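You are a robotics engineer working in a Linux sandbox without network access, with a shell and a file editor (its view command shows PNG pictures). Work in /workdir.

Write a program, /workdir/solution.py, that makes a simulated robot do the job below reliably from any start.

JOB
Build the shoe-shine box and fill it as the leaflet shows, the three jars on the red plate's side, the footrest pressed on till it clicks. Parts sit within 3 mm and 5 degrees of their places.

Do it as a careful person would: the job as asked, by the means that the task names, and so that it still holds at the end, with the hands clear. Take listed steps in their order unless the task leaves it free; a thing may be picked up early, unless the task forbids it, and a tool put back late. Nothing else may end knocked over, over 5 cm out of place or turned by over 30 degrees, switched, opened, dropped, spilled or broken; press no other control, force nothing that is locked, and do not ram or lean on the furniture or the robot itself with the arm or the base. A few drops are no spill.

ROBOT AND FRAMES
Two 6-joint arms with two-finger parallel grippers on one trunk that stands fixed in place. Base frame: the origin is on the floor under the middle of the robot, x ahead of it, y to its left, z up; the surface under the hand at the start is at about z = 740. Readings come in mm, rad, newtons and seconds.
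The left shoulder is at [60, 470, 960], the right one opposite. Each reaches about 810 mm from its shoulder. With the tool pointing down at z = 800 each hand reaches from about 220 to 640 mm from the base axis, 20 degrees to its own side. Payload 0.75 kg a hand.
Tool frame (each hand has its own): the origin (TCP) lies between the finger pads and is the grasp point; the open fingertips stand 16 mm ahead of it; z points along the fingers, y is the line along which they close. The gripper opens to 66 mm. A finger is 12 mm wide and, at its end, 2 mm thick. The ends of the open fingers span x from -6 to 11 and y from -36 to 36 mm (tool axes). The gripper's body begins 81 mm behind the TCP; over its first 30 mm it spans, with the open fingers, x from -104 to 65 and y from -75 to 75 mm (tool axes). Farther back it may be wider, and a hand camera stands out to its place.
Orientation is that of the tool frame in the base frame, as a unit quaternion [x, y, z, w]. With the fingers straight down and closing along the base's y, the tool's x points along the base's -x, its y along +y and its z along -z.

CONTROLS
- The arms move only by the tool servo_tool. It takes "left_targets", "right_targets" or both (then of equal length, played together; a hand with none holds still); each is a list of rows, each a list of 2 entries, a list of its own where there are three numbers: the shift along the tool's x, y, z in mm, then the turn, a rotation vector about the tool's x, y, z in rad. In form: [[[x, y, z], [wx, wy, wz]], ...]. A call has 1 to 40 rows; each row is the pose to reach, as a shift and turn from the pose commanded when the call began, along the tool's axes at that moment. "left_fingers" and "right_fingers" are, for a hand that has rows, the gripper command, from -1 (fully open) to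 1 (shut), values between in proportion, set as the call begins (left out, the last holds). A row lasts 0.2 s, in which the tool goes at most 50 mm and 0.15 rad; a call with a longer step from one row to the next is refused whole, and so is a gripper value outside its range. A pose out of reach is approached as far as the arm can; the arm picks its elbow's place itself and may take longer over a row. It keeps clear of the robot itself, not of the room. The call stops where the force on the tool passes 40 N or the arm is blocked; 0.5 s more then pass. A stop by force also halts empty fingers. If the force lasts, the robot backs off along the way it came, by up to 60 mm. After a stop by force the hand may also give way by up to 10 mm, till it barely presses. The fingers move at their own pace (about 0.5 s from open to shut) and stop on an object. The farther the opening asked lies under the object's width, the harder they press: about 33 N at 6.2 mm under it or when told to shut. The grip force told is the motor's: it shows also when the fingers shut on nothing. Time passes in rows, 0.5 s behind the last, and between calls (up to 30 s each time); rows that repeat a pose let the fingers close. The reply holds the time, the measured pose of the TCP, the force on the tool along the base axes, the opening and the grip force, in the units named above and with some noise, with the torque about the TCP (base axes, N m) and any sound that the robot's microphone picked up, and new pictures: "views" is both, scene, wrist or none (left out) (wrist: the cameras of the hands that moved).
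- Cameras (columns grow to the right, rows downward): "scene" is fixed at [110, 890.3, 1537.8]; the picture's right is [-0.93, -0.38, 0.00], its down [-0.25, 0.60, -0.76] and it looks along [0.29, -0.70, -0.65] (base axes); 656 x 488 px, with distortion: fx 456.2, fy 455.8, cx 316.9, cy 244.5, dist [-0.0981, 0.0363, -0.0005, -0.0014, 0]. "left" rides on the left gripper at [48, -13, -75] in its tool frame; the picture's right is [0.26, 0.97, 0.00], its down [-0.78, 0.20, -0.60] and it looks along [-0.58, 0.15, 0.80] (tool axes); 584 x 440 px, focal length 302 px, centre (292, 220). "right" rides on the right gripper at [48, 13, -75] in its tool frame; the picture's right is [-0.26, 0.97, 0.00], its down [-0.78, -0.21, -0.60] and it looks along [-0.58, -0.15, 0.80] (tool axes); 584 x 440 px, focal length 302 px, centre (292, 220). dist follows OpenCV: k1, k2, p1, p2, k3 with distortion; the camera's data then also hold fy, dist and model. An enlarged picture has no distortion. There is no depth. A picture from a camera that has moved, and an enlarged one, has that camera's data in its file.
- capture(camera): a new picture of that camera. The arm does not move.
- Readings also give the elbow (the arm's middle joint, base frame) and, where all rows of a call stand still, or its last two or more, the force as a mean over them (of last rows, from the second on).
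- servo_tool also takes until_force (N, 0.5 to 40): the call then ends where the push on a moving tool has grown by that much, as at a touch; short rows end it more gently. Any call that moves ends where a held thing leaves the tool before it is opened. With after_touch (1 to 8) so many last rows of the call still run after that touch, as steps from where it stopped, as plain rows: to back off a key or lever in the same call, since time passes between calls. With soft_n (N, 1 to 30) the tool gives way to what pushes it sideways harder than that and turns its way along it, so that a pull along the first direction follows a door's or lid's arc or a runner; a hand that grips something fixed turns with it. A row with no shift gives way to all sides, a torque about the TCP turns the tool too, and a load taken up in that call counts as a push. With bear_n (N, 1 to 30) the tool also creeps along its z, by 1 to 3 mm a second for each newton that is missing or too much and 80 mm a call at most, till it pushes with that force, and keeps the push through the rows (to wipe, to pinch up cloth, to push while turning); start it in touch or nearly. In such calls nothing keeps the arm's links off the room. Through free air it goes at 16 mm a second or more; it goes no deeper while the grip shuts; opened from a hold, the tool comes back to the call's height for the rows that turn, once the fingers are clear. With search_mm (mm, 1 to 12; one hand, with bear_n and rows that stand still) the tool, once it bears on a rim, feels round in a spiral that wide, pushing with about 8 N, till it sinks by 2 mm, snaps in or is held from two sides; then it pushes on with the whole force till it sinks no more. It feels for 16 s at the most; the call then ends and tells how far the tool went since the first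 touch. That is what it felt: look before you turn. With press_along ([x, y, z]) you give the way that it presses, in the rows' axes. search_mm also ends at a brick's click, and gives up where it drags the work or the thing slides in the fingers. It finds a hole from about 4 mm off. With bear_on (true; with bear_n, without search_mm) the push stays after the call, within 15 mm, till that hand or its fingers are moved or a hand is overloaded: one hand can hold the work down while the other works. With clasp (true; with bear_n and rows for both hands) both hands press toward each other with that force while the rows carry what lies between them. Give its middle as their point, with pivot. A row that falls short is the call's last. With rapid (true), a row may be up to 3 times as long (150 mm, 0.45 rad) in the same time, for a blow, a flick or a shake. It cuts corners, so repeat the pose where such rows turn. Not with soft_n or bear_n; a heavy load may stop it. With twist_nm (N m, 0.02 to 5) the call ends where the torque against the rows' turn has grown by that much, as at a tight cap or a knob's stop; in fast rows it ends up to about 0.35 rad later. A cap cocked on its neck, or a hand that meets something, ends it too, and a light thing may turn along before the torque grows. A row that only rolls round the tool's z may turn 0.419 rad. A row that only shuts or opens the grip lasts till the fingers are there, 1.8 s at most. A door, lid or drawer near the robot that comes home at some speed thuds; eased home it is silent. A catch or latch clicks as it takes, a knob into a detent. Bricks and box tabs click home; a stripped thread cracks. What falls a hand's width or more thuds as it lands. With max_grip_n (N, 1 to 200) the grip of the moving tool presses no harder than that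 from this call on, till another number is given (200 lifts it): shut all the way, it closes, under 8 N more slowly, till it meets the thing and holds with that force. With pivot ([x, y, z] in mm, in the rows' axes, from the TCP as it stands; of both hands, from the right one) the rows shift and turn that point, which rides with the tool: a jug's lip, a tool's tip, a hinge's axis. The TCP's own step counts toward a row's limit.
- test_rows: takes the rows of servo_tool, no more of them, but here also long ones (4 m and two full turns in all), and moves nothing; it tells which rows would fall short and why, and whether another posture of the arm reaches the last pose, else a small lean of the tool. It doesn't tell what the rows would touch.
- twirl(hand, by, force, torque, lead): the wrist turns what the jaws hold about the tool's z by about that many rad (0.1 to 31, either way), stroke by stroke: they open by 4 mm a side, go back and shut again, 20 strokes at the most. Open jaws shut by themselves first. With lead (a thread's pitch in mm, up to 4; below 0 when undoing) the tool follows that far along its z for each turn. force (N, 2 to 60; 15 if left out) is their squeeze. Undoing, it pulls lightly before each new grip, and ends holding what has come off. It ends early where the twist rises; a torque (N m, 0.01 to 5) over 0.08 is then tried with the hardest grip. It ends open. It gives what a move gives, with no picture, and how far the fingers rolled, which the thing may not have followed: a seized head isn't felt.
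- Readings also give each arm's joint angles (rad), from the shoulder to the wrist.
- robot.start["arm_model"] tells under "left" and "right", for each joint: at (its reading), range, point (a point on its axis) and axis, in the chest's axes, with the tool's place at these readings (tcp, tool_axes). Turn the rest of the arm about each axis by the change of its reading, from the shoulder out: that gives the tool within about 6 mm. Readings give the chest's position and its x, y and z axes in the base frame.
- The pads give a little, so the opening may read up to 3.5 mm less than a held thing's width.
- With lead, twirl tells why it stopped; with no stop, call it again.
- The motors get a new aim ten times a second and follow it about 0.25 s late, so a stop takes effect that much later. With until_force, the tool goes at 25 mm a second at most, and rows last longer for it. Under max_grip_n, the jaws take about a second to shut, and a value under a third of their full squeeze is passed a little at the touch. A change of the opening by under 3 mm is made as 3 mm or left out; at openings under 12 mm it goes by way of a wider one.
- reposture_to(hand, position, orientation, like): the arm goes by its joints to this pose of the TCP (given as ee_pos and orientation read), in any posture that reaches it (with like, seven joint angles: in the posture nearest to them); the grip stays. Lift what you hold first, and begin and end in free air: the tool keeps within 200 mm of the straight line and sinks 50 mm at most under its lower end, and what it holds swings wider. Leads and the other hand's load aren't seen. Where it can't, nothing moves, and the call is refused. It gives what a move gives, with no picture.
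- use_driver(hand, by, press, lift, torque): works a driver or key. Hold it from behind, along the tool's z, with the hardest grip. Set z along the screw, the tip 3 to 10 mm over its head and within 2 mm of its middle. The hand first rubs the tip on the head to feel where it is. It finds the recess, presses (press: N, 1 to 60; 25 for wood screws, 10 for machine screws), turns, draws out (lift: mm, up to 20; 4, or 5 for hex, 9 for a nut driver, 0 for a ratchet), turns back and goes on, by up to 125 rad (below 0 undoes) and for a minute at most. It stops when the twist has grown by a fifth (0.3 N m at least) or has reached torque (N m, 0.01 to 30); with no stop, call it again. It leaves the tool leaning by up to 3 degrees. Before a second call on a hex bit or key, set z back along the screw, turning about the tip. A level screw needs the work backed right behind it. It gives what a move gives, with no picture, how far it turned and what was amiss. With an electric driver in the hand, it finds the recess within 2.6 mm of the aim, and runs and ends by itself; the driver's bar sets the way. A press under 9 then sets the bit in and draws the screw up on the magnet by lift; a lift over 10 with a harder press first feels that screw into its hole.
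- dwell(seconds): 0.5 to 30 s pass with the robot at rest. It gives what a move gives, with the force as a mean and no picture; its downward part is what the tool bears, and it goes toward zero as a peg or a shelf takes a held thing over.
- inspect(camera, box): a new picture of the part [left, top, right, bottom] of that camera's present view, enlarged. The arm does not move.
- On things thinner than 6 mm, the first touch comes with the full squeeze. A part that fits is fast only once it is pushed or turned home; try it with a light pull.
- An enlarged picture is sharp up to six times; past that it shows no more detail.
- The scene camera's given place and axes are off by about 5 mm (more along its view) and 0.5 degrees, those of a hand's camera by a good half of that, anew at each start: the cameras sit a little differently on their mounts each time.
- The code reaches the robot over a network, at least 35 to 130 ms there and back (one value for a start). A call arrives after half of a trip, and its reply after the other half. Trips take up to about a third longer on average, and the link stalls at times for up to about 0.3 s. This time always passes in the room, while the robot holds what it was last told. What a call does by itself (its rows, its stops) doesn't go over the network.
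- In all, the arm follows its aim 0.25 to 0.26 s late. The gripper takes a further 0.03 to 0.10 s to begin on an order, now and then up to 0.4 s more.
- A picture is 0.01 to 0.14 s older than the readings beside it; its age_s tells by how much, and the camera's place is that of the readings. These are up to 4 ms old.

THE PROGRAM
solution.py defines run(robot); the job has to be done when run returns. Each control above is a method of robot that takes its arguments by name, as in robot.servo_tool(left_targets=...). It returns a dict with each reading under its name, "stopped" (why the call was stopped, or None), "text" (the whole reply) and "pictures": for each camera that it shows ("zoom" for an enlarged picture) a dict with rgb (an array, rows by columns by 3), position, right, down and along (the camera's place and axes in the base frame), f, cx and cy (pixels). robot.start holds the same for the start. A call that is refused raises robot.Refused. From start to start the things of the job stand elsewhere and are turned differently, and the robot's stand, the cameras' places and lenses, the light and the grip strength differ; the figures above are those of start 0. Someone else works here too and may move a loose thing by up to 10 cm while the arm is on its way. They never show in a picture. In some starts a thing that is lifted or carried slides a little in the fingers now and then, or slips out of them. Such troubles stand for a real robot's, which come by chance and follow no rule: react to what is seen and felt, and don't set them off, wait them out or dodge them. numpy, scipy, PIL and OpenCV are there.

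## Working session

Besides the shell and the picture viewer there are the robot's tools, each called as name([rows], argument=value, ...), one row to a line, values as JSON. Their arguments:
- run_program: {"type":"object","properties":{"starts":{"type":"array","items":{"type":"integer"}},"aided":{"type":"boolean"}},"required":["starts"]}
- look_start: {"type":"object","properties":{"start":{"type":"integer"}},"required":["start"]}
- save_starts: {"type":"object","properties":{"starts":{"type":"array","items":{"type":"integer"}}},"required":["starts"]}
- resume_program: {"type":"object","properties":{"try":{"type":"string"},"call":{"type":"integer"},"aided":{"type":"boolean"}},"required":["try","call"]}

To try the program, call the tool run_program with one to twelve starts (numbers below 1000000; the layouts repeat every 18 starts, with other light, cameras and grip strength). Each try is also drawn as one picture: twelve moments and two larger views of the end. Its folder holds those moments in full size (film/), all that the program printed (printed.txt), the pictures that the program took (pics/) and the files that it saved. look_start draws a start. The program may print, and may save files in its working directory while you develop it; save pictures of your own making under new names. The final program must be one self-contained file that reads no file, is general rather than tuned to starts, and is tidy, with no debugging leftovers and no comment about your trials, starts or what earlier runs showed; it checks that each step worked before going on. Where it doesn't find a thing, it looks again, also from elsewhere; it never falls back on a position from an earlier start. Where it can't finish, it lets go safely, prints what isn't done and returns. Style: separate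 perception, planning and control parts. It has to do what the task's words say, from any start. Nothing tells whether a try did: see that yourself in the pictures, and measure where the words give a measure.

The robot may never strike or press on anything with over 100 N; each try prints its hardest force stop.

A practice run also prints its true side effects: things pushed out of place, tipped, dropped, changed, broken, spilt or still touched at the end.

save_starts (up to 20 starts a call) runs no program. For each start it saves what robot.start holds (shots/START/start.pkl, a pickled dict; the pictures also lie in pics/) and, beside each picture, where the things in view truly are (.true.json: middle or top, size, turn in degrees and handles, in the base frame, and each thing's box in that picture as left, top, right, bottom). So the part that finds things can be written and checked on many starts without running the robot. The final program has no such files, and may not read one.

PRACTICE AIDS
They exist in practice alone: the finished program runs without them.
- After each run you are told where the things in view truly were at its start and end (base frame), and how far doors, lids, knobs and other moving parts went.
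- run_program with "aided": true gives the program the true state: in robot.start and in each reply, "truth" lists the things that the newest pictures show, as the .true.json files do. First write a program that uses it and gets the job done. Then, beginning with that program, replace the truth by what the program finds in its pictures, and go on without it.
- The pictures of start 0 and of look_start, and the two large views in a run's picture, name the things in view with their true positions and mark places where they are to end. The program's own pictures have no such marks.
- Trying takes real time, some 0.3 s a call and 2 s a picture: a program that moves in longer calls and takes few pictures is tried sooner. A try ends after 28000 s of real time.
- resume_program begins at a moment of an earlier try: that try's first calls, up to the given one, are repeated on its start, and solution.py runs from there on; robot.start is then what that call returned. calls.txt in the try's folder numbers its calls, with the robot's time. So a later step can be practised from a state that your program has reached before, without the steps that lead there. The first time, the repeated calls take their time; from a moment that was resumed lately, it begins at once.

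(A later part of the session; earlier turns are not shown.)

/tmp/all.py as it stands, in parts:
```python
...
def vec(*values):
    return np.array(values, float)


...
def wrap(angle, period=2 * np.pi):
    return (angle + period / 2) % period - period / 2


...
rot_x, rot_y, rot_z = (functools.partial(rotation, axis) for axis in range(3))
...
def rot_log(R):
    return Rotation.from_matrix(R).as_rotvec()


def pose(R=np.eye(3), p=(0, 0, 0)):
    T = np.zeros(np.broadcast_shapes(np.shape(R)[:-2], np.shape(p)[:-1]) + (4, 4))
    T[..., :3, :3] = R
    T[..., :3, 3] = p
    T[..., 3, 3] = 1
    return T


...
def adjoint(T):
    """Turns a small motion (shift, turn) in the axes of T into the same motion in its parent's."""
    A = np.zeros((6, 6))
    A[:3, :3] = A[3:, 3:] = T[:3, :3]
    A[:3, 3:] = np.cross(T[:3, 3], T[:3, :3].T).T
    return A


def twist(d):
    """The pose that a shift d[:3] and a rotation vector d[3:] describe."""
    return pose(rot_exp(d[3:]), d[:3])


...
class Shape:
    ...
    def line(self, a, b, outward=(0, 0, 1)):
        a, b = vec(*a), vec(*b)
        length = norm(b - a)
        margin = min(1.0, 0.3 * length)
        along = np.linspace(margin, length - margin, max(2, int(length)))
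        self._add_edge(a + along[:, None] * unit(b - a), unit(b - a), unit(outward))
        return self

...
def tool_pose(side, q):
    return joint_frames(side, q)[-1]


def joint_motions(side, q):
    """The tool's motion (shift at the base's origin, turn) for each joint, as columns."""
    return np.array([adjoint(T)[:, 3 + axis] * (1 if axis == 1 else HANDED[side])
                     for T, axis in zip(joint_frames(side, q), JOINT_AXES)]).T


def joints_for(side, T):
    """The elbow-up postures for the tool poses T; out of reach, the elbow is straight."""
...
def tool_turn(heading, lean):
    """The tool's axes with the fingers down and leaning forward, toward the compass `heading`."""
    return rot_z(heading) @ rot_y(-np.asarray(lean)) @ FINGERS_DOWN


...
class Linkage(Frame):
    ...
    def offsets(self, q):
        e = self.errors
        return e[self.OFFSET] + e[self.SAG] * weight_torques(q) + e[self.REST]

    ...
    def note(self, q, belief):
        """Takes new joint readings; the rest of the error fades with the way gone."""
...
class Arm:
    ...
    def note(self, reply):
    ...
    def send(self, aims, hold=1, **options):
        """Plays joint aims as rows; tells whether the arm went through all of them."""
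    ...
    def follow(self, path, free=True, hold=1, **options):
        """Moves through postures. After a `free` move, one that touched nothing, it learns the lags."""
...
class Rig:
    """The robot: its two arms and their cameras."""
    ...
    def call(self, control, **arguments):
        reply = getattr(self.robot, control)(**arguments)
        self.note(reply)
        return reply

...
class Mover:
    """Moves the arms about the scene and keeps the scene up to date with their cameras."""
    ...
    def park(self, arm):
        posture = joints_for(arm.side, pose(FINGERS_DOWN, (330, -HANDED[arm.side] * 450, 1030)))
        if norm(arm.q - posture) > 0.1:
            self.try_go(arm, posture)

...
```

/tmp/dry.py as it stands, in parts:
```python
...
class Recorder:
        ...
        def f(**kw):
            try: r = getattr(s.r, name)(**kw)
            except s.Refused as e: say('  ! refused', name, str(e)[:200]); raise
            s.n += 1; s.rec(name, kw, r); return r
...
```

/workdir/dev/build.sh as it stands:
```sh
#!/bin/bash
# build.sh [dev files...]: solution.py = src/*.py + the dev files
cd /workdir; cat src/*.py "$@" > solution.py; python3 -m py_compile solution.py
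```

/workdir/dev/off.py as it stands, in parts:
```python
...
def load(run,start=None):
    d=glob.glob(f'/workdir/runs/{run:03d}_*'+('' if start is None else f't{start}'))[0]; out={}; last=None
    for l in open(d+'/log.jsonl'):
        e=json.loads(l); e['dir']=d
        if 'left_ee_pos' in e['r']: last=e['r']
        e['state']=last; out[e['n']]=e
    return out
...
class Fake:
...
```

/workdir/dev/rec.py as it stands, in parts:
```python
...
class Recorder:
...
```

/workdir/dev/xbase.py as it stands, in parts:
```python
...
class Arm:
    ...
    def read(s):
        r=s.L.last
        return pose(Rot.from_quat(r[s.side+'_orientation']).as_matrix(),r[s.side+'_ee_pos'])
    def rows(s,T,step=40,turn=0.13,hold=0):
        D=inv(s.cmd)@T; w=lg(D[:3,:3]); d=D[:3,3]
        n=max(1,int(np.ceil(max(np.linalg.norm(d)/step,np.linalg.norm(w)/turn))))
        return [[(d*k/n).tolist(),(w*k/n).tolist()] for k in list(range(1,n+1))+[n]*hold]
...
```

```bash
cd /workdir && cat > dev/j8.py <<'EOF'
exec(open('/workdir/dev/off.py').read())
L=load(int(sys.argv[1])); side='right'; C=None; f=lambda v,p=1:np.array2string(v,precision=p,floatmode='fixed',sign=' ')
rig=Rig(Fake(L[0]['r'])); a=rig.arms[1]; rows=[]
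for n,e in L.items():
    r=e['r']; kw=e['kw']; rig.note(r)
    if e['call']=='reposture_to' and kw['hand']==side: C=pose(Rotation.from_quat(kw['orientation']).as_matrix(),kw['position'])
    if side+'_targets' in kw: C=C@twist(np.ravel(kw[side+'_targets'][-1]))
    if C is None or n<6: continue
    T=tool_pose(side,a.q); J=adjoint(pose(p=-T[:3,3]))@joint_motions(side,a.q)
    tau=J.T@np.r_[np.array(r[side+'_ft_force'])/1000,r[side+'_wrist_torque']]
    lag=1e3*(joints_for(side,C)-a.q); rows.append(np.r_[lag,tau])
    if n>=int(sys.argv[2]): print(n,e['call'][:5],f(lag),f(-1e3*tau/vec(43,265,227,78,37,10.4)))
EOF
python3 dev/j8.py 22 10 | awk 'NR<=14 || NR>=30'
```

```text
10 dwell [  1.9 -14.5  -5.2   1.4  -0.4   4.7] [ 2.6  0.2 -0.7  0.2 -4.0 -0.5]
11 servo [ 3.2 -0.9 -1.8  0.4 -1.4  8.8] [-7.4  5.1  5.9 -0.8 18.2  4.2]
12 dwell [ 3.0 -2.2 -3.2 -0.7 -2.9  8.8] [ 5.9  5.1  4.4  0.9 10.8 -0.9]
13 dwell [ 2.3 -4.8 -6.8 -0.8 -3.2  8.8] [ 2.4  2.7 -0.0  0.5 -7.3  3.9]
14 servo [ -2.8 -46.2 -22.2   3.3  -0.3  -2.3] [-1.0 -9.4 -4.9  0.3 -1.1  3.4]
15 dwell [ -2.4 -43.7 -20.6   3.0   2.6  -0.4] [-10.9  -5.7   1.4  -1.2  19.6   0.4]
16 dwell [ -1.8 -38.7 -18.9   3.2   4.7  -0.6] [-1.3 -3.2  2.5 -0.1 20.1 -2.2]
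17 servo [  0.7 -28.9  -6.6  -2.8  -0.0   1.2] [  3.9   3.6  11.7   1.5  45.5   3.8]
18 servo [  2.5 -28.2  -7.8  -0.8   2.1   3.1] [-13.6   5.7  14.1  -1.5  54.2   2.8]
19 servo [  2.3 -27.8 -10.5   0.9   5.5   3.0] [  0.5   2.3   9.4   0.5  39.1   3.9]
20 servo [  1.4 -27.4 -11.7   3.1   8.1   1.2] [21.7 -0.4  7.5  4.9 39.2  4.6]
21 servo [  1.1 -27.6 -11.2   4.7   1.0  -0.0] [ -0.3  -8.3 -13.2   0.2 -40.0   1.3]
22 servo [  1.7 -27.7  -9.7   5.1   2.7   1.9] [ 18.2  -2.9  -4.3   3.7 -11.6   2.8]
23 servo [  2.9 -27.5 -10.0  -1.3   4.8   1.8] [ 8.1 -2.6 -2.9  1.7 -4.1 -1.0]
39 servo [  0.0 -18.6  -7.0   2.6   0.1   0.7] [17.4  1.3  0.7  3.2 -3.2  3.1]
40 servo [  0.2 -15.1  -5.7   2.8  -2.4   0.9] [  4.8  -2.7 -10.3  -0.3 -42.7  -3.5]
41 servo [  0.2 -11.3  -5.6   2.8  -2.2   1.0] [  3.9   0.2  -4.8  -0.1 -27.1  -2.7]
42 servo [ 0.2 -8.2 -5.0 -2.2 -2.0  1.1] [ 3.6  2.2  0.5  1.3 -7.6  1.4]
43 servo [ 0.0 -6.5 -5.7  2.7 -2.1  0.7] [  2.7   4.7   0.7  -0.6 -12.4  -3.3]
44 servo [-0.1 -9.4 -5.7  0.8 -1.9  0.7] [ -0.8  -1.0  -8.4   0.1 -38.9   2.1]
45 servo [-0.4 -7.0 -5.6  0.8 -1.8  0.5] [ -1.9   4.0  -0.4  -0.0 -17.0   1.5]
46 servo [ 0.4 -7.7 -5.8 -1.1 -0.3  0.9] [  3.4  -2.5  -7.7   0.5 -29.2  -1.8]
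47 servo [ 0.1 -5.4 -5.8 -1.5 -0.0  0.9] [-6.9  6.3  2.9 -0.7 -7.2  0.8]
48 servo [ 0.0 -7.0 -5.9 -2.3  3.0  0.9] [  9.9  -0.0  -4.8   0.9 -23.3  -4.5]
49 servo [ 0.4 -6.5 -5.9 -1.2  3.0  0.8] [ 10.6   1.8  -1.7   2.3 -15.2   1.0]
50 servo [  0.1 -14.6  -1.6  -1.2  -5.8   0.6] [-9.8  5.3  5.8 -1.5 11.6  1.0]
51 servo [  0.5 -10.6 -10.8  -1.1   7.1   0.8] [17.7  9.7 11.7  2.5 27.8 -0.6]
```

```bash
cd /workdir && cat > dev/x7.py <<'EOF'

def run(robot):
    M=Mover(Recorder(robot)); a=M.arms[1]; M.park(M.arms[0]); out=[]
    q0=joints_for('right',pose(tool_turn(0.8,0.25),(460,-50,880)))
    a.follow([q0-vec(0,.1,0,0,0,0),q0]); a.send([a.q+a.lag(a.q,0*a.heading)]); a.rig.call('dwell',seconds=15); A=a.aim.copy()
    def go(d): a.send([A+d*1e-3],hold=0); out.append(np.r_[joints_for('right',a.command),a.q,a.force,a.command[:3,3]])
    for k in range(15): go(np.zeros(6))
    for j,step in ((0,.5),(4,1.),(2,1.5)):
        for k in np.r_[0:24,24:0:-1,0:24,24:-1:-2]: go(np.eye(6)[j]*k*step)
    np.save('out.npy',out)
EOF
dev/build.sh dev/rec.py dev/x7.py
cat > dev/j9.py <<'EOF'
import numpy as np,cv2,glob,sys
D=np.load(sorted(glob.glob('/workdir/runs/*/out.npy'))[-1]); n=len(D); sx=max(1,1150//n); im=np.full((900,1200,3),255,np.uint8)
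for j in range(6):
    a,q=1e3*(D[:,j]-D[0,j]),1e3*(D[:,6+j]-D[0,6+j]); lo,hi=min(a.min(),q.min())-1,max(a.max(),q.max())+1
    y=lambda v:(150*j+145-140*(v-lo)/(hi-lo)).astype(int)
    for g in np.arange(np.ceil(lo/5)*5,hi,5): cv2.line(im,(0,int(y(g))),(1200,int(y(g))),(225,225,225))
    for v,c in((a,(0,0,255)),(q,(0,0,0))): cv2.polylines(im,[np.c_[20+sx*np.arange(n),y(v)].astype(np.int32)],False,c,1,cv2.LINE_AA)
    cv2.putText(im,'j%d %.0f..%.0f'%(j,lo,hi),(2,150*j+14),0,.45,(255,0,0))
cv2.imwrite('/workdir/dev/v/a.png',im)
EOF
```

```text
(no output)
```

run_program(starts=[23])

```text
start 23: the program ran to its end; ended at 238 s after 276 calls; force stops 0; side effects: none; picture: runs/023_start23/film.png
truly, at the start (base frame, mm): box floor middle [476.0, 136.0, 750.0], turned -87.0 degrees; long green panel middle [486.0, 530.0, 769.0], turned 0.0 degrees; short green panel middle [487.0, 450.0, 769.0], turned 0.0 degrees; slotted divider middle [487.0, 370.0, 769.0], turned 0.0 degrees; brown rail middle [308.0, 358.0, 746.0], turned -19.0 degrees; long green panel middle [486.0, 490.0, 769.0], turned 0.0 degrees; short green panel middle [487.0, 410.0, 769.0], turned 0.0 degrees; slotted divider middle [487.0, 330.0, 769.0], turned 0.0 degrees; brown rail middle [321.0, 97.0, 746.0], turned 9.0 degrees; handle board middle [486.0, 570.0, 813.0], turned 0.0 degrees; corner post middle [571.0, -307.0, 775.0], turned 169.0 degrees; corner post middle [451.0, -234.0, 775.0], turned -87.0 degrees; corner post middle [455.0, -66.0, 775.0], turned -47.0 degrees; corner post middle [590.0, -379.0, 775.0], turned -58.0 degrees; black cream jar middle [771.0, -304.0, 771.0], turned -119.0 degrees; brown cream jar middle [639.0, -145.0, 771.0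], turned 168.0 degrees
truly, at the end (base frame, mm): box floor middle [476.0, 136.0, 750.0], turned -87.0 degrees; long green panel middle [486.0, 530.0, 769.0], turned 0.0 degrees; short green panel middle [487.0, 450.0, 769.0], turned 0.0 degrees; slotted divider middle [487.0, 370.0, 769.0], turned 0.0 degrees; brown rail middle [308.0, 358.0, 746.0], turned -19.0 degrees; long green panel middle [486.0, 490.0, 769.0], turned 0.0 degrees; short green panel middle [487.0, 410.0, 769.0], turned 0.0 degrees; slotted divider middle [487.0, 330.0, 769.0], turned 0.0 degrees; brown rail middle [321.0, 97.0, 746.0], turned 9.0 degrees; handle board middle [486.0, 570.0, 813.0], turned 0.0 degrees; corner post middle [571.0, -307.0, 775.0], turned 169.0 degrees; corner post middle [451.0, -234.0, 775.0], turned -87.0 degrees; corner post middle [455.0, -66.0, 775.0], turned -47.0 degrees; corner post middle [590.0, -379.0, 775.0], turned -58.0 degrees; black cream jar middle [771.0, -304.0, 771.0], turned -119.0 degrees; brown cream jar middle [639.0, -145.0, 771.0], turned 168.0 degrees
```

```bash
cd /workdir && python3 dev/j9.py
```

```text
(no output)
```

View /workdir/dev/v/a.png

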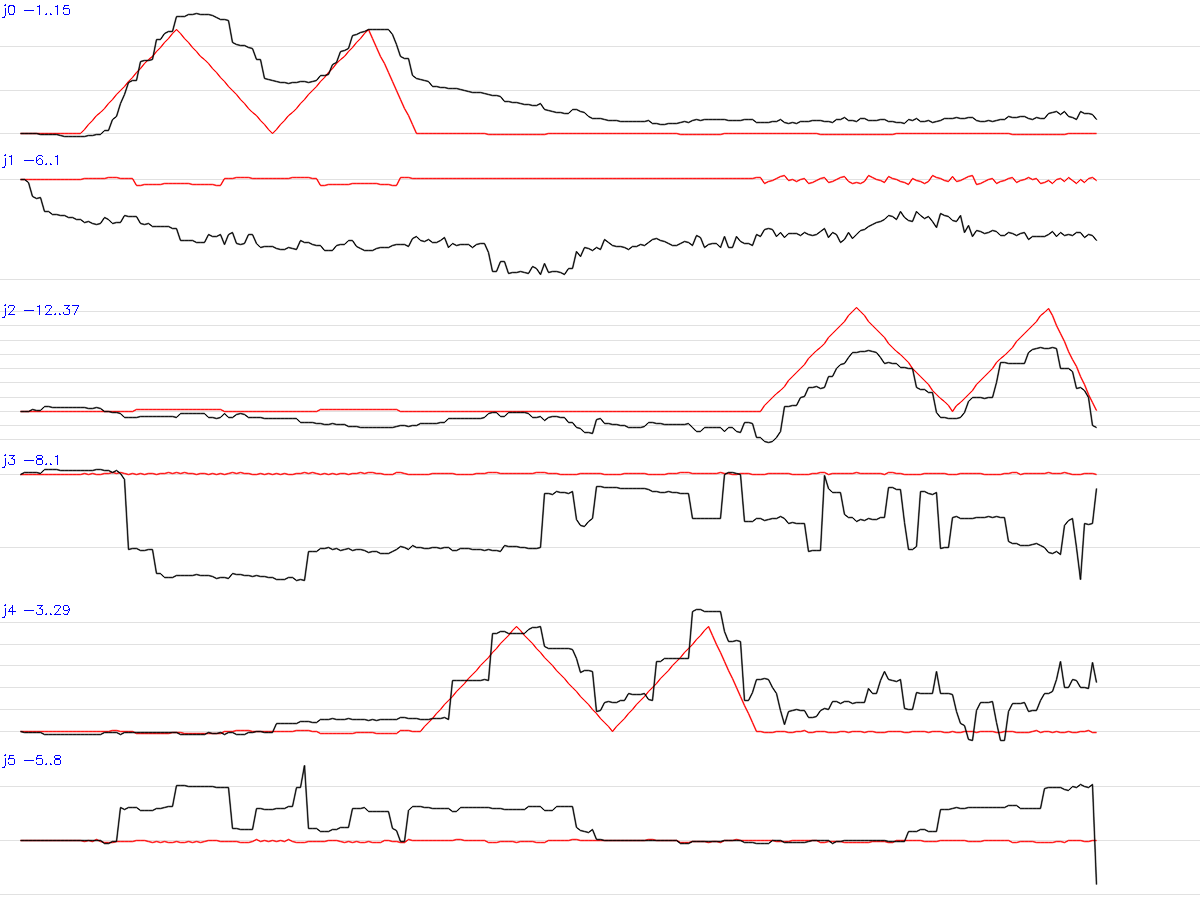

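```bash
cd /workdir && cat > dev/j10.py <<'EOF'
exec(open('/workdir/dev/off.py').read())
D=np.load(sorted(glob.glob('/workdir/runs/*/out.npy'))[-1]); n=len(D); sx=max(1,1150//n); im=np.full((900,1200,3),255,np.uint8)
def cart(Q):
    T=tool_pose('right',Q); return np.c_[T[:,:3,3]-T[0,:3,3],1e3*rot_log(T[:,:3,:3]@T[0,:3,:3].T)]
A,Q=cart(D[:,:6]),cart(D[:,6:12])
for j in range(6):
    a,q=A[:,j],Q[:,j]; lo,hi=min(a.min(),q.min())-.5,max(a.max(),q.max())+.5
    y=lambda v:(150*j+145-140*(v-lo)/(hi-lo)).astype(int); g0=1 if j<3 else 5
    for g in np.arange(np.ceil(lo/g0)*g0,hi,g0): cv2.line(im,(0,int(y(g))),(1200,int(y(g))),(225,225,225))
    for v,c in((a,(0,0,255)),(q,(0,0,0))): cv2.polylines(im,[np.c_[20+sx*np.arange(n),y(v)].astype(np.int32)],False,c,1,cv2.LINE_AA)
    cv2.putText(im,'%s %.0f..%.0f'%('xyzXYZ'[j],lo,hi),(2,150*j+14),0,.45,(255,0,0))
cv2.imwrite('/workdir/dev/v/a.png',im)
L=load(23); print(L[30]['r']['text'][:1500]); print(L[30]['kw'])
import collections
for s in (22,23):
    L=load(20,s); print([(n,round(e['r']['t']-L[n-1]['state']['t'],1)) for n,e in L.items() if e['call']=='reposture_to'])
EOF
python3 dev/j10.py; grep -h refused runs/020*/say.txt | head -5
```

```text
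t: 42.7
left_ee_pos: [326.5, 450.1, 1031.9]
left_orientation: [-0.001, 1.0, -0.003, 0.005]
left_ft_force: [2.2, -0.3, -0.1]
left_wrist_torque: [0.03, 0.01, -0.02]
left_finger_gap: 65.9
left_grasp_force: 0.0
left_joint angles: [0.072, -0.304, 0.0, 1.983, 0.005, 1.454, 0.072]
left_elbow: [27.0, 471.9, 1263.9]
right_ee_pos: [461.3, -50.1, 883.0]
right_orientation: [-0.386, 0.913, 0.051, 0.118]
right_ft_force: [-2.3, -1.7, -1.1]
right_wrist_torque: [0.01, 0.01, 0.02]
right_finger_gap: 65.9
right_grasp_force: 0.1
right_joint angles: [0.808, 0.703, 0.0, 1.119, -0.002, 1.063, 0.009]
right_elbow: [225.2, -296.8, 1150.0]
right joints allow a turn about the tool's z of: [2.967, -2.967]
chest position: [0.1, -0.1, 960.1]
chest axes: [[1.0, 0.0, 0.0], [0.0, 1.0, 0.0], [0.0, 0.0, 1.0]]
{'right_targets': [[[0.0, 0.3, 0.0], [-0.0002, -0.0, -0.0005]]]}
[(1, 0.9), (3, 0.8)]
[(1, 0.8), (3, 0.8), (500, 0.8), (506, 0.8), (510, 0.8), (512, 0.8), (684, 0.8)]
```

View /workdir/dev/v/a.png

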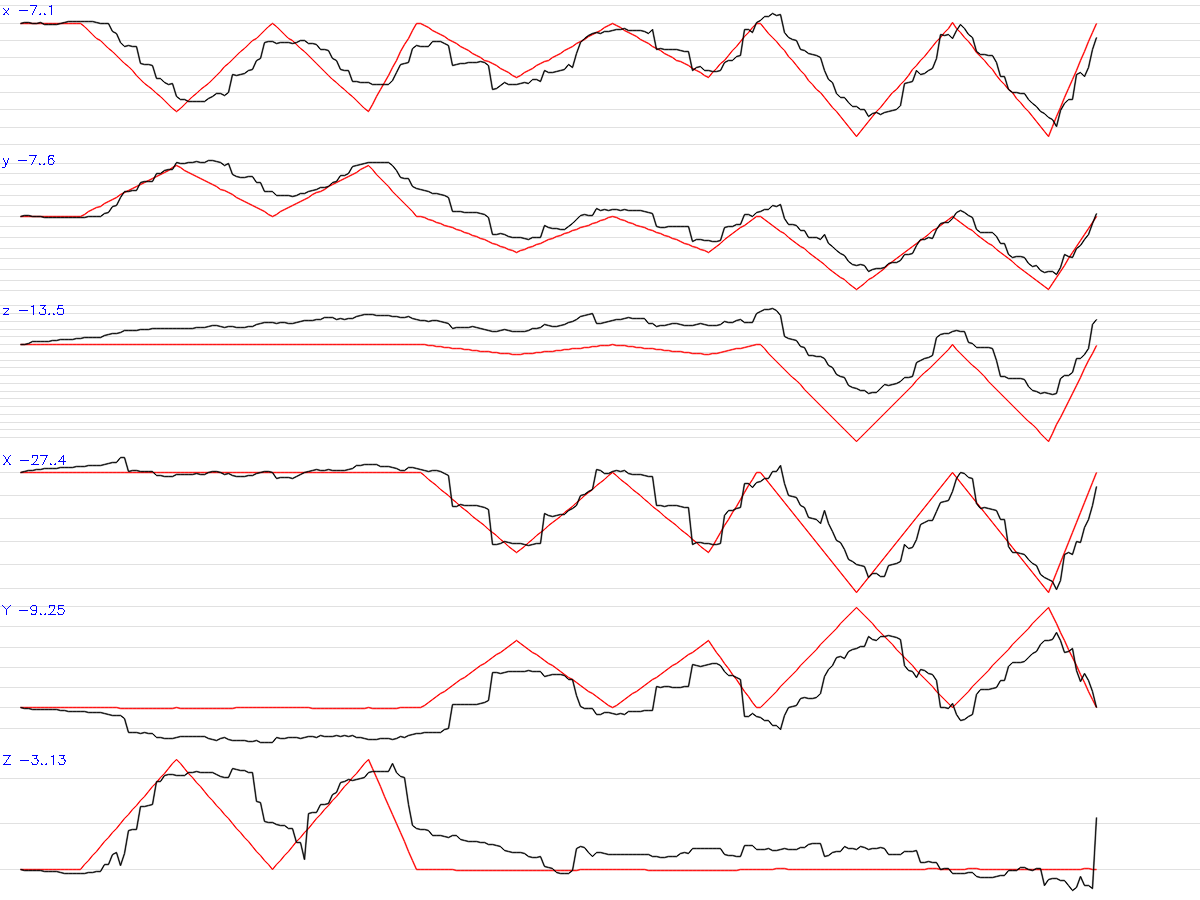

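```bash
cd /workdir && cat > dev/x7.py <<'EOF'

def run(robot):
    M=Mover(Recorder(robot)); a=M.arms[1]; M.park(M.arms[0]); out=[]
    q0=joints_for('right',pose(tool_turn(0.8,0.25),(460,-50,880)))
    a.follow([q0-vec(0,.1,0,0,0,0),q0]); a.send([a.q+a.lag(a.q,0*a.heading)]); a.rig.call('dwell',seconds=15); A=a.aim.copy()
    def kick(q): a.send([q-vec(0,.007,0,0,0,0),q],hold=0)
    def repo(q):
        T=tool_pose('right',q); a.aim=q; a.command=pose(T[:3,:3],T[:3,3].round(1))
        a.rig.call("reposture_to",hand='right',position=a.command[:3,3].tolist(),orientation=Rotation.from_matrix(T[:3,:3]).as_quat().tolist(),like=np.insert(q,2,0).tolist())
    for go in (kick,repo):
      for d in (vec(.5,0,0,0,0,1),vec(0,0,0,0,1,0),vec(0,0,0,1,0,0)):
        for k in np.r_[0:20,20:-1:-1]:
            go(A+d*k*1e-3); out.append(np.r_[joints_for('right',a.command),a.q,a.force,a.command[:3,3]])
    np.save('out.npy',out)
EOF
dev/build.sh dev/rec.py dev/x7.py
```

```text
(no output)
```

run_program(starts=[23])

```text
start 23: the program ran to its end; ended at 245 s after 252 calls; force stops 0; side effects: none; picture: runs/024_start23/film.png
truly, at the start (base frame, mm): box floor middle [476.0, 136.0, 750.0], turned -87.0 degrees; long green panel middle [486.0, 530.0, 769.0], turned 0.0 degrees; short green panel middle [487.0, 450.0, 769.0], turned 0.0 degrees; slotted divider middle [487.0, 370.0, 769.0], turned 0.0 degrees; brown rail middle [308.0, 358.0, 746.0], turned -19.0 degrees; long green panel middle [486.0, 490.0, 769.0], turned 0.0 degrees; short green panel middle [487.0, 410.0, 769.0], turned 0.0 degrees; slotted divider middle [487.0, 330.0, 769.0], turned 0.0 degrees; brown rail middle [321.0, 97.0, 746.0], turned 9.0 degrees; handle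 board middle [486.0, 570.0, 813.0], turned 0.0 degrees; corner post middle [571.0, -307.0, 775.0], turned 169.0 degrees; corner post middle [451.0, -234.0, 775.0], turned -87.0 degrees; corner post middle [455.0, -66.0, 775.0], turned -47.0 degrees; corner post middle [590.0, -379.0, 775.0], turned -58.0 degrees; black cream jar middle [771.0, -304.0, 771.0], turned -119.0 degrees; brown cream jar middle [639.0, -145.0, 771.0], turned 168.0 degrees
truly, at the end (base frame, mm): box floor middle [476.0, 136.0, 750.0], turned -87.0 degrees; long green panel middle [486.0, 530.0, 769.0], turned 0.0 degrees; short green panel middle [487.0, 450.0, 769.0], turned 0.0 degrees; slotted divider middle [487.0, 370.0, 769.0], turned 0.0 degrees; brown rail middle [308.0, 358.0, 746.0], turned -19.0 degrees; long green panel middle [486.0, 490.0, 769.0], turned 0.0 degrees; short green panel middle [487.0, 410.0, 769.0], turned 0.0 degrees; slotted divider middle [487.0, 330.0, 769.0], turned 0.0 degrees; brown rail middle [321.0, 97.0, 746.0], turned 9.0 degrees; handle board middle [486.0, 570.0, 813.0], turned 0.0 degrees; corner post middle [571.0, -307.0, 775.0], turned 169.0 degrees; corner post middle [451.0, -234.0, 775.0], turned -87.0 degrees; corner post middle [455.0, -66.0, 775.0], turned -47.0 degrees; corner post middle [590.0, -379.0, 775.0], turned -58.0 degrees; black cream jar middle [771.0, -304.0, 771.0], turned -119.0 degrees; brown cream jar middle [639.0, -145.0, 771.0], turned 168.0 degrees
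```

```bash
cd /workdir && python3 dev/j9.py
```

```text
(no output)
```

View /workdir/dev/v/a.png

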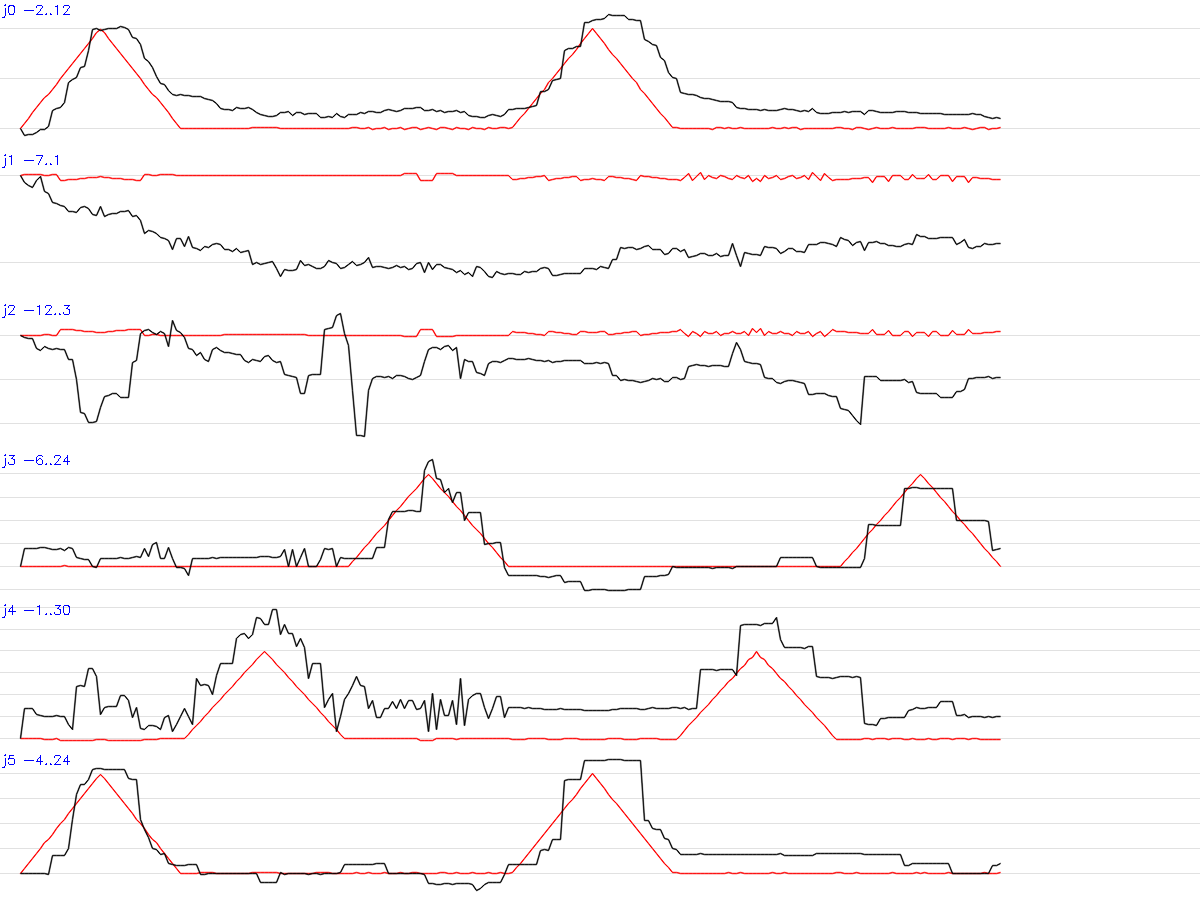

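```bash
cd /workdir && cat > dev/j11.py <<'EOF'
exec(open('/workdir/dev/off.py').read())
run,a0,a1=map(int,sys.argv[1:4]); D=np.load(glob.glob('/workdir/runs/%03d*/out.npy'%run)[0]); L=load(run); E=[L[k] for k in sorted(L)[-len(D):]]
W=np.array([np.r_[e['r']['right_ft_force'],e['r']['right_wrist_torque']] for e in E])
R=rot_z(.81); W=np.c_[W[:,:3]@R,W[:,3:]@R][a0:a1]; D=D[a0:a1]; n=len(D); sx=1150//n; im=np.full((900,1200,3),255,np.uint8)
S=[[W[:,0]],[W[:,1]],[W[:,2]],[100*W[:,4],100*W[:,3],100*W[:,5]],[1e3*(D[:,10]-D[0,10]),1e3*(D[:,4]-D[0,4])],[1e3*(D[:,6]-D[0,6]),1e3*(D[:,0]-D[0,0]),1e3*(D[:,9]-D[0,9])]]
for j,vs in enumerate(S):
    lo,hi=np.min(vs)-.5,np.max(vs)+.5; y=lambda v:(150*j+145-140*(v-lo)/(hi-lo)).astype(int)
    for v,c in zip(vs,((0,0,0),(0,0,255),(0,160,0))):
        P=np.c_[20+sx*np.arange(n),y(v)].astype(np.int32); cv2.polylines(im,[P],False,c,1,cv2.LINE_AA); [cv2.circle(im,tuple(map(int,p)),2,c,-1) for p in P]
    cv2.putText(im,'%s %.0f..%.0f'%(['Frad','Ftan','Fz','M','pitch','waist/roll'][j],lo,hi),(2,150*j+14),0,.45,(255,0,0))
cv2.imwrite('/workdir/dev/v/a.png',im)
EOF
python3 dev/j11.py 23 0 185
```

```text
(no output)
```

View /workdir/dev/v/a.png

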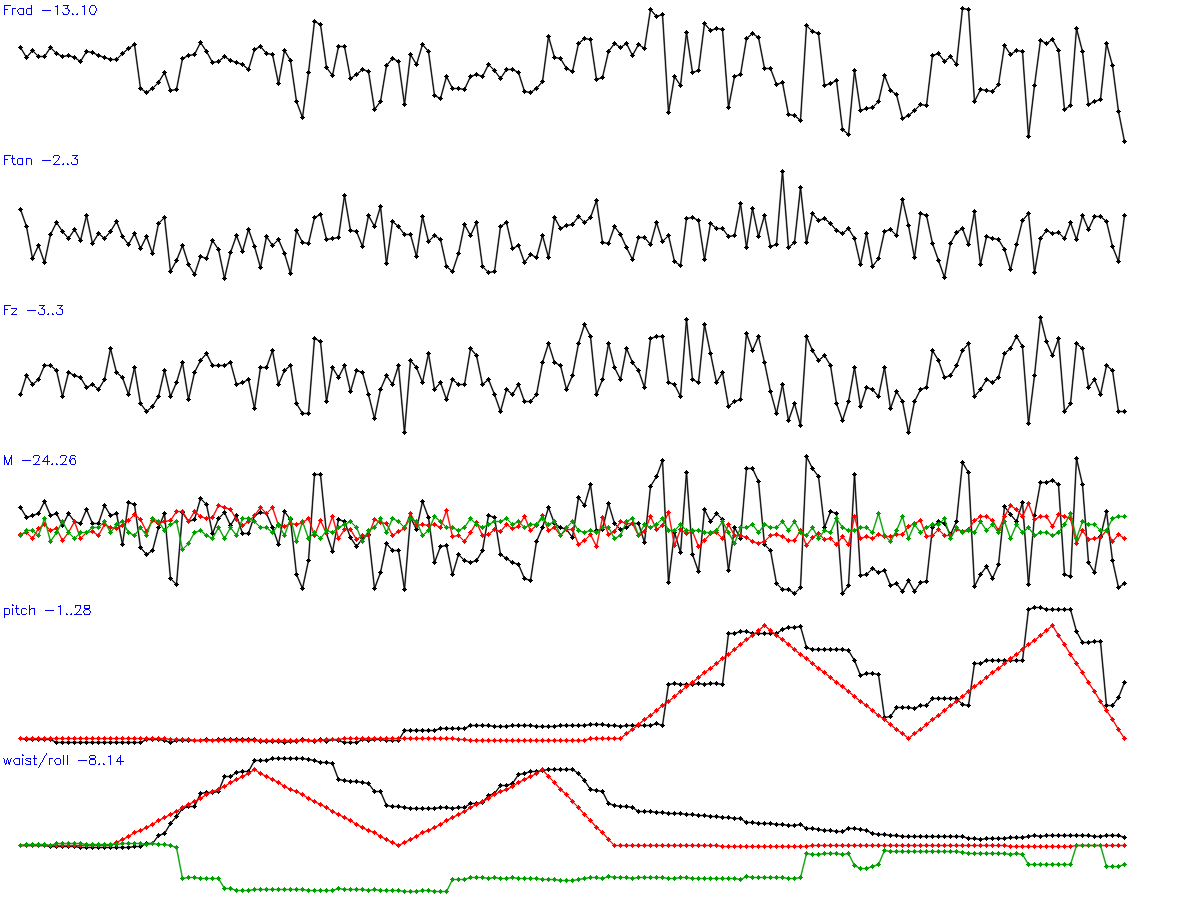

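```bash
cd /workdir && cat > dev/j12.py <<'EOF'
exec(open('/workdir/dev/off.py').read())
def get(run):
    D=np.load(glob.glob('/workdir/runs/%03d*/out.npy'%run)[0]); L=load(run); E=[L[k] for k in sorted(L)[-len(D):]]
    W=np.array([np.r_[e['r']['right_ft_force'],e['r']['right_wrist_torque']] for e in E]); R=rot_z(.81)
    return D,np.c_[W[:,:3]@R,W[:,3:]@R],tool_pose('right',D[:,:6])
def fit(y,X):
    X=np.c_[X,np.ones(len(y))]; c=np.linalg.lstsq(X,y,rcond=None)[0]; return np.std(y-X@c),c
if __name__=='__main__':
  for run,sl in ((23,slice(0,276)),(24,slice(123,246)),(24,slice(0,123))):
    D,W,C=get(run); D,W,C=D[sl],W[sl],C[sl]; y=W[:,0]; X=1e3*(D[:,:6]-D[:,6:12])[:,[1,2,4]]; Rm=Rotation.from_matrix(C[:,:3,:3])
    rv=Rm.as_rotvec(); eu=Rm.as_euler('xyz'); qu=Rm.as_quat(); qu*=np.sign(qu[:,1:2]); rel=rot_log(C[:,:3,:3]@C[0,:3,:3].T); relt=rot_log(C[0,:3,:3].T@C[:,:3,:3])
    P={**{k:C[:,i,3] for i,k in enumerate('xyz')},**{'rv%d'%i:100*rv[:,i] for i in range(3)},**{'eu%d'%i:100*np.unwrap(eu[:,i]) for i in range(3)},**{'qu%d'%i:200*qu[:,i] for i in range(4)},**{'rel%d'%i:100*rel[:,i] for i in range(3)},**{'relt%d'%i:100*relt[:,i] for i in range(3)}}
    print(run,sl,'sd',np.std(y).round(2),fit(y,X)[0].round(2))
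    for it in range(5):
        best=min((fit(y,np.c_[X,wrap(v/Q-o,1)*Q])[0],k,Q,o) for k,v in P.items() for Q in np.geomspace(.2,2.5,60) for o in np.arange(0,1,.05))
        s,k,Q,o=best; X=np.c_[X,wrap(P[k]/Q-o,1)*Q]; print('  %.2f %s Q %.2f o %.2f'%best,fit(y,X)[1][:-1].round(1))
EOF
python3 dev/j12.py
```

```text
23 slice(0, 276, None) sd 4.97 3.66
  3.45 rel0 Q 0.66 o 0.65 [-1.1  0.7  1.  -7. ]
  3.35 z Q 2.29 o 0.65 [-1.3  0.7  1.1 -5.6 -1.8]
  3.26 y Q 0.82 o 0.30 [-1.2  0.7  1.1 -4.9 -1.9 -3.1]
  3.21 x Q 0.56 o 0.60 [-1.1  0.7  1.1 -5.  -1.9 -2.9  3.7]
  3.17 rv0 Q 0.36 o 0.00 [-1.1  0.7  1.  -3.9 -2.1 -3.3  3.8  5.5]
24 slice(123, 246, None) sd 3.75 3.03
  2.71 eu1 Q 0.27 o 0.95 [ 3.9  2.4  1.4 24.7]
  2.54 qu1 Q 0.29 o 0.00 [  3.3   2.2   1.4  23.2 -11.2]
  2.44 x Q 0.45 o 0.45 [  3.5   2.2   1.4  22.4 -12.8   5.9]
  2.35 rv0 Q 0.23 o 0.60 [  3.6   2.2   1.4  21.6 -13.6   6.4 -10.1]
  2.26 rel0 Q 0.32 o 0.95 [  3.7   2.3   1.5  23.3 -12.2   6.2 -10.3   7.5]
24 slice(0, 123, None) sd 4.33 3.62
  3.31 rv0 Q 0.51 o 0.55 [-0.5  0.7  0.8  9.8]
  3.16 qu0 Q 0.27 o 0.25 [-0.5  0.6  0.7  9.3 13.3]
  2.99 relt0 Q 0.54 o 0.45 [-0.8  0.7  0.8  8.5 17.2 -6.3]
  2.85 eu2 Q 0.26 o 0.10 [ -0.8   0.6   0.7   8.5  17.8  -6.8 -15.3]
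  2.74 rv2 Q 0.21 o 0.35 [ -0.9   0.6   0.7   8.   21.9  -7.8 -18.1  14.4]
```

```bash
cd /workdir
ls runs/020_start23 | grep -v '^p0\|^ck' | tr '\n' ' '; python3 - <<'EOF'
import json
t=json.load(open('/workdir/shots/5/pics/000_scene.true.json'))['things']
print({x['name']:x.get('size') for x in t})
EOF
grep -h "corner post target" runs/020_start2[2356]/say.txt | cut -c1-75 | awk '{print $1,$5,$6,$7,$8,$9}' | head -40 | tr '\n' ';'
```

```text
calls.txt edges.pkl film film.png log.jsonl pics printed.txt say.txt search705.pkl search729.pkl see.txt solution.py {'box floor': [290.0, 197.0, 20.0], 'long green panel': [233.0, 10.0, 46.0], 'short green panel': [139.0, 10.0, 46.0], 'slotted divider': [153.0, 6.0, 46.0], 'brown rail': [28.0, 190.0, 12.0], 'handle board': [247.0, 10.0, 135.0], 'corner post': [28.0, 28.0, 70.0], 'black cream jar': [47.0, 47.0, 62.0], 'brown cream jar': [47.0, 47.0, 62.0]}
[127] 11.0 [-1.33 -0.36 10.31 -1.33;[128] 3.8 [-0.15 0.52 4.24 -0.15;[129] -3.5 [-0.37 0.26 -0.64 -0.37;[148] 8.4 [ 0.4 -0.32 10.22;[149] 3.7 [-0.19 -0.29 5.39 -0.19;[150] -3.5 [ 0.39 -0.74 0.45;[170] 8.2 [-0.17 -0.63 9.98 -0.17;[171] 3.5 [-0.71 -0.38 3.29 -0.71;[172] -3.5 [-0.89 0.02 -0.02 -0.89;[214] 7.7 [-0.38 0.05 9.41 -0.38;[215] 2.9 [-0.2 0.09 4.66 -0.2;[216] -3.5 [-0.69 0.2 0.47 -0.69;[126] 9.0 [-0.31 -0.41 9.92 -0.31;[127] 3.4 [-0.7 0.17 4.99 -0.7;[128] -3.5 [-0.45 0.46 -0.26 -0.45;[150] 9.1 [ 1.7 1.66 11.5;[151] 5.0 [ 3.02 1.79 10.28;[153] 5.9 [3.07 0.97 9.42 3.06;[154] 3.0 [2.47 0.92 3.68 2.47;[155] -3.5 [ 2.52 1.09 -0.22;[193] 8.8 [-0.07 0.07 9.63 -0.07;[194] 3.1 [-1.58 -0.07 9.43 -1.58;[196] 3.4 [-2.01 0.05 9.38 -2.01;[198] 3.8 [-1.16 -0.4 3.69 -1.16;[199] -3.5 [-1.5 -0.35 -0.3 -1.5;[238] 10.4 [-0.18 -0.37 11.98 -0.18;[239] 5.5 [0.25 0.54 5.06 0.25;[240] -3.5 [-0.55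 0.19 0.21 -0.55;[75] 6.7 [0.68 0.1 7.3 0.68;[76] 0.8 [0.5 0.02 2.02 0.5;[77] -3.5 [ 0.44 0.13 -0.5;[97] 10.5 [ 0.63 -1.26 12.06;[98] 5.5 [ 0.55 -1.13 10.04;[99] 3.5 [ 0.86 -1.16 9.59;[101] 4.6 [ 0.42 -0.69 10.;[103] 5.7 [ 0.49 -0.31 9.6;[104] 3.1 [ 0.5 -0.56 9.5;[111] 7.2 [ 2.5 -2.65 11.72;[113] 7.2 [-0.61 -1.55 9.96 -0.61;[114] 3.5 [-0.54 -0.88 4.76 -0.54;
```

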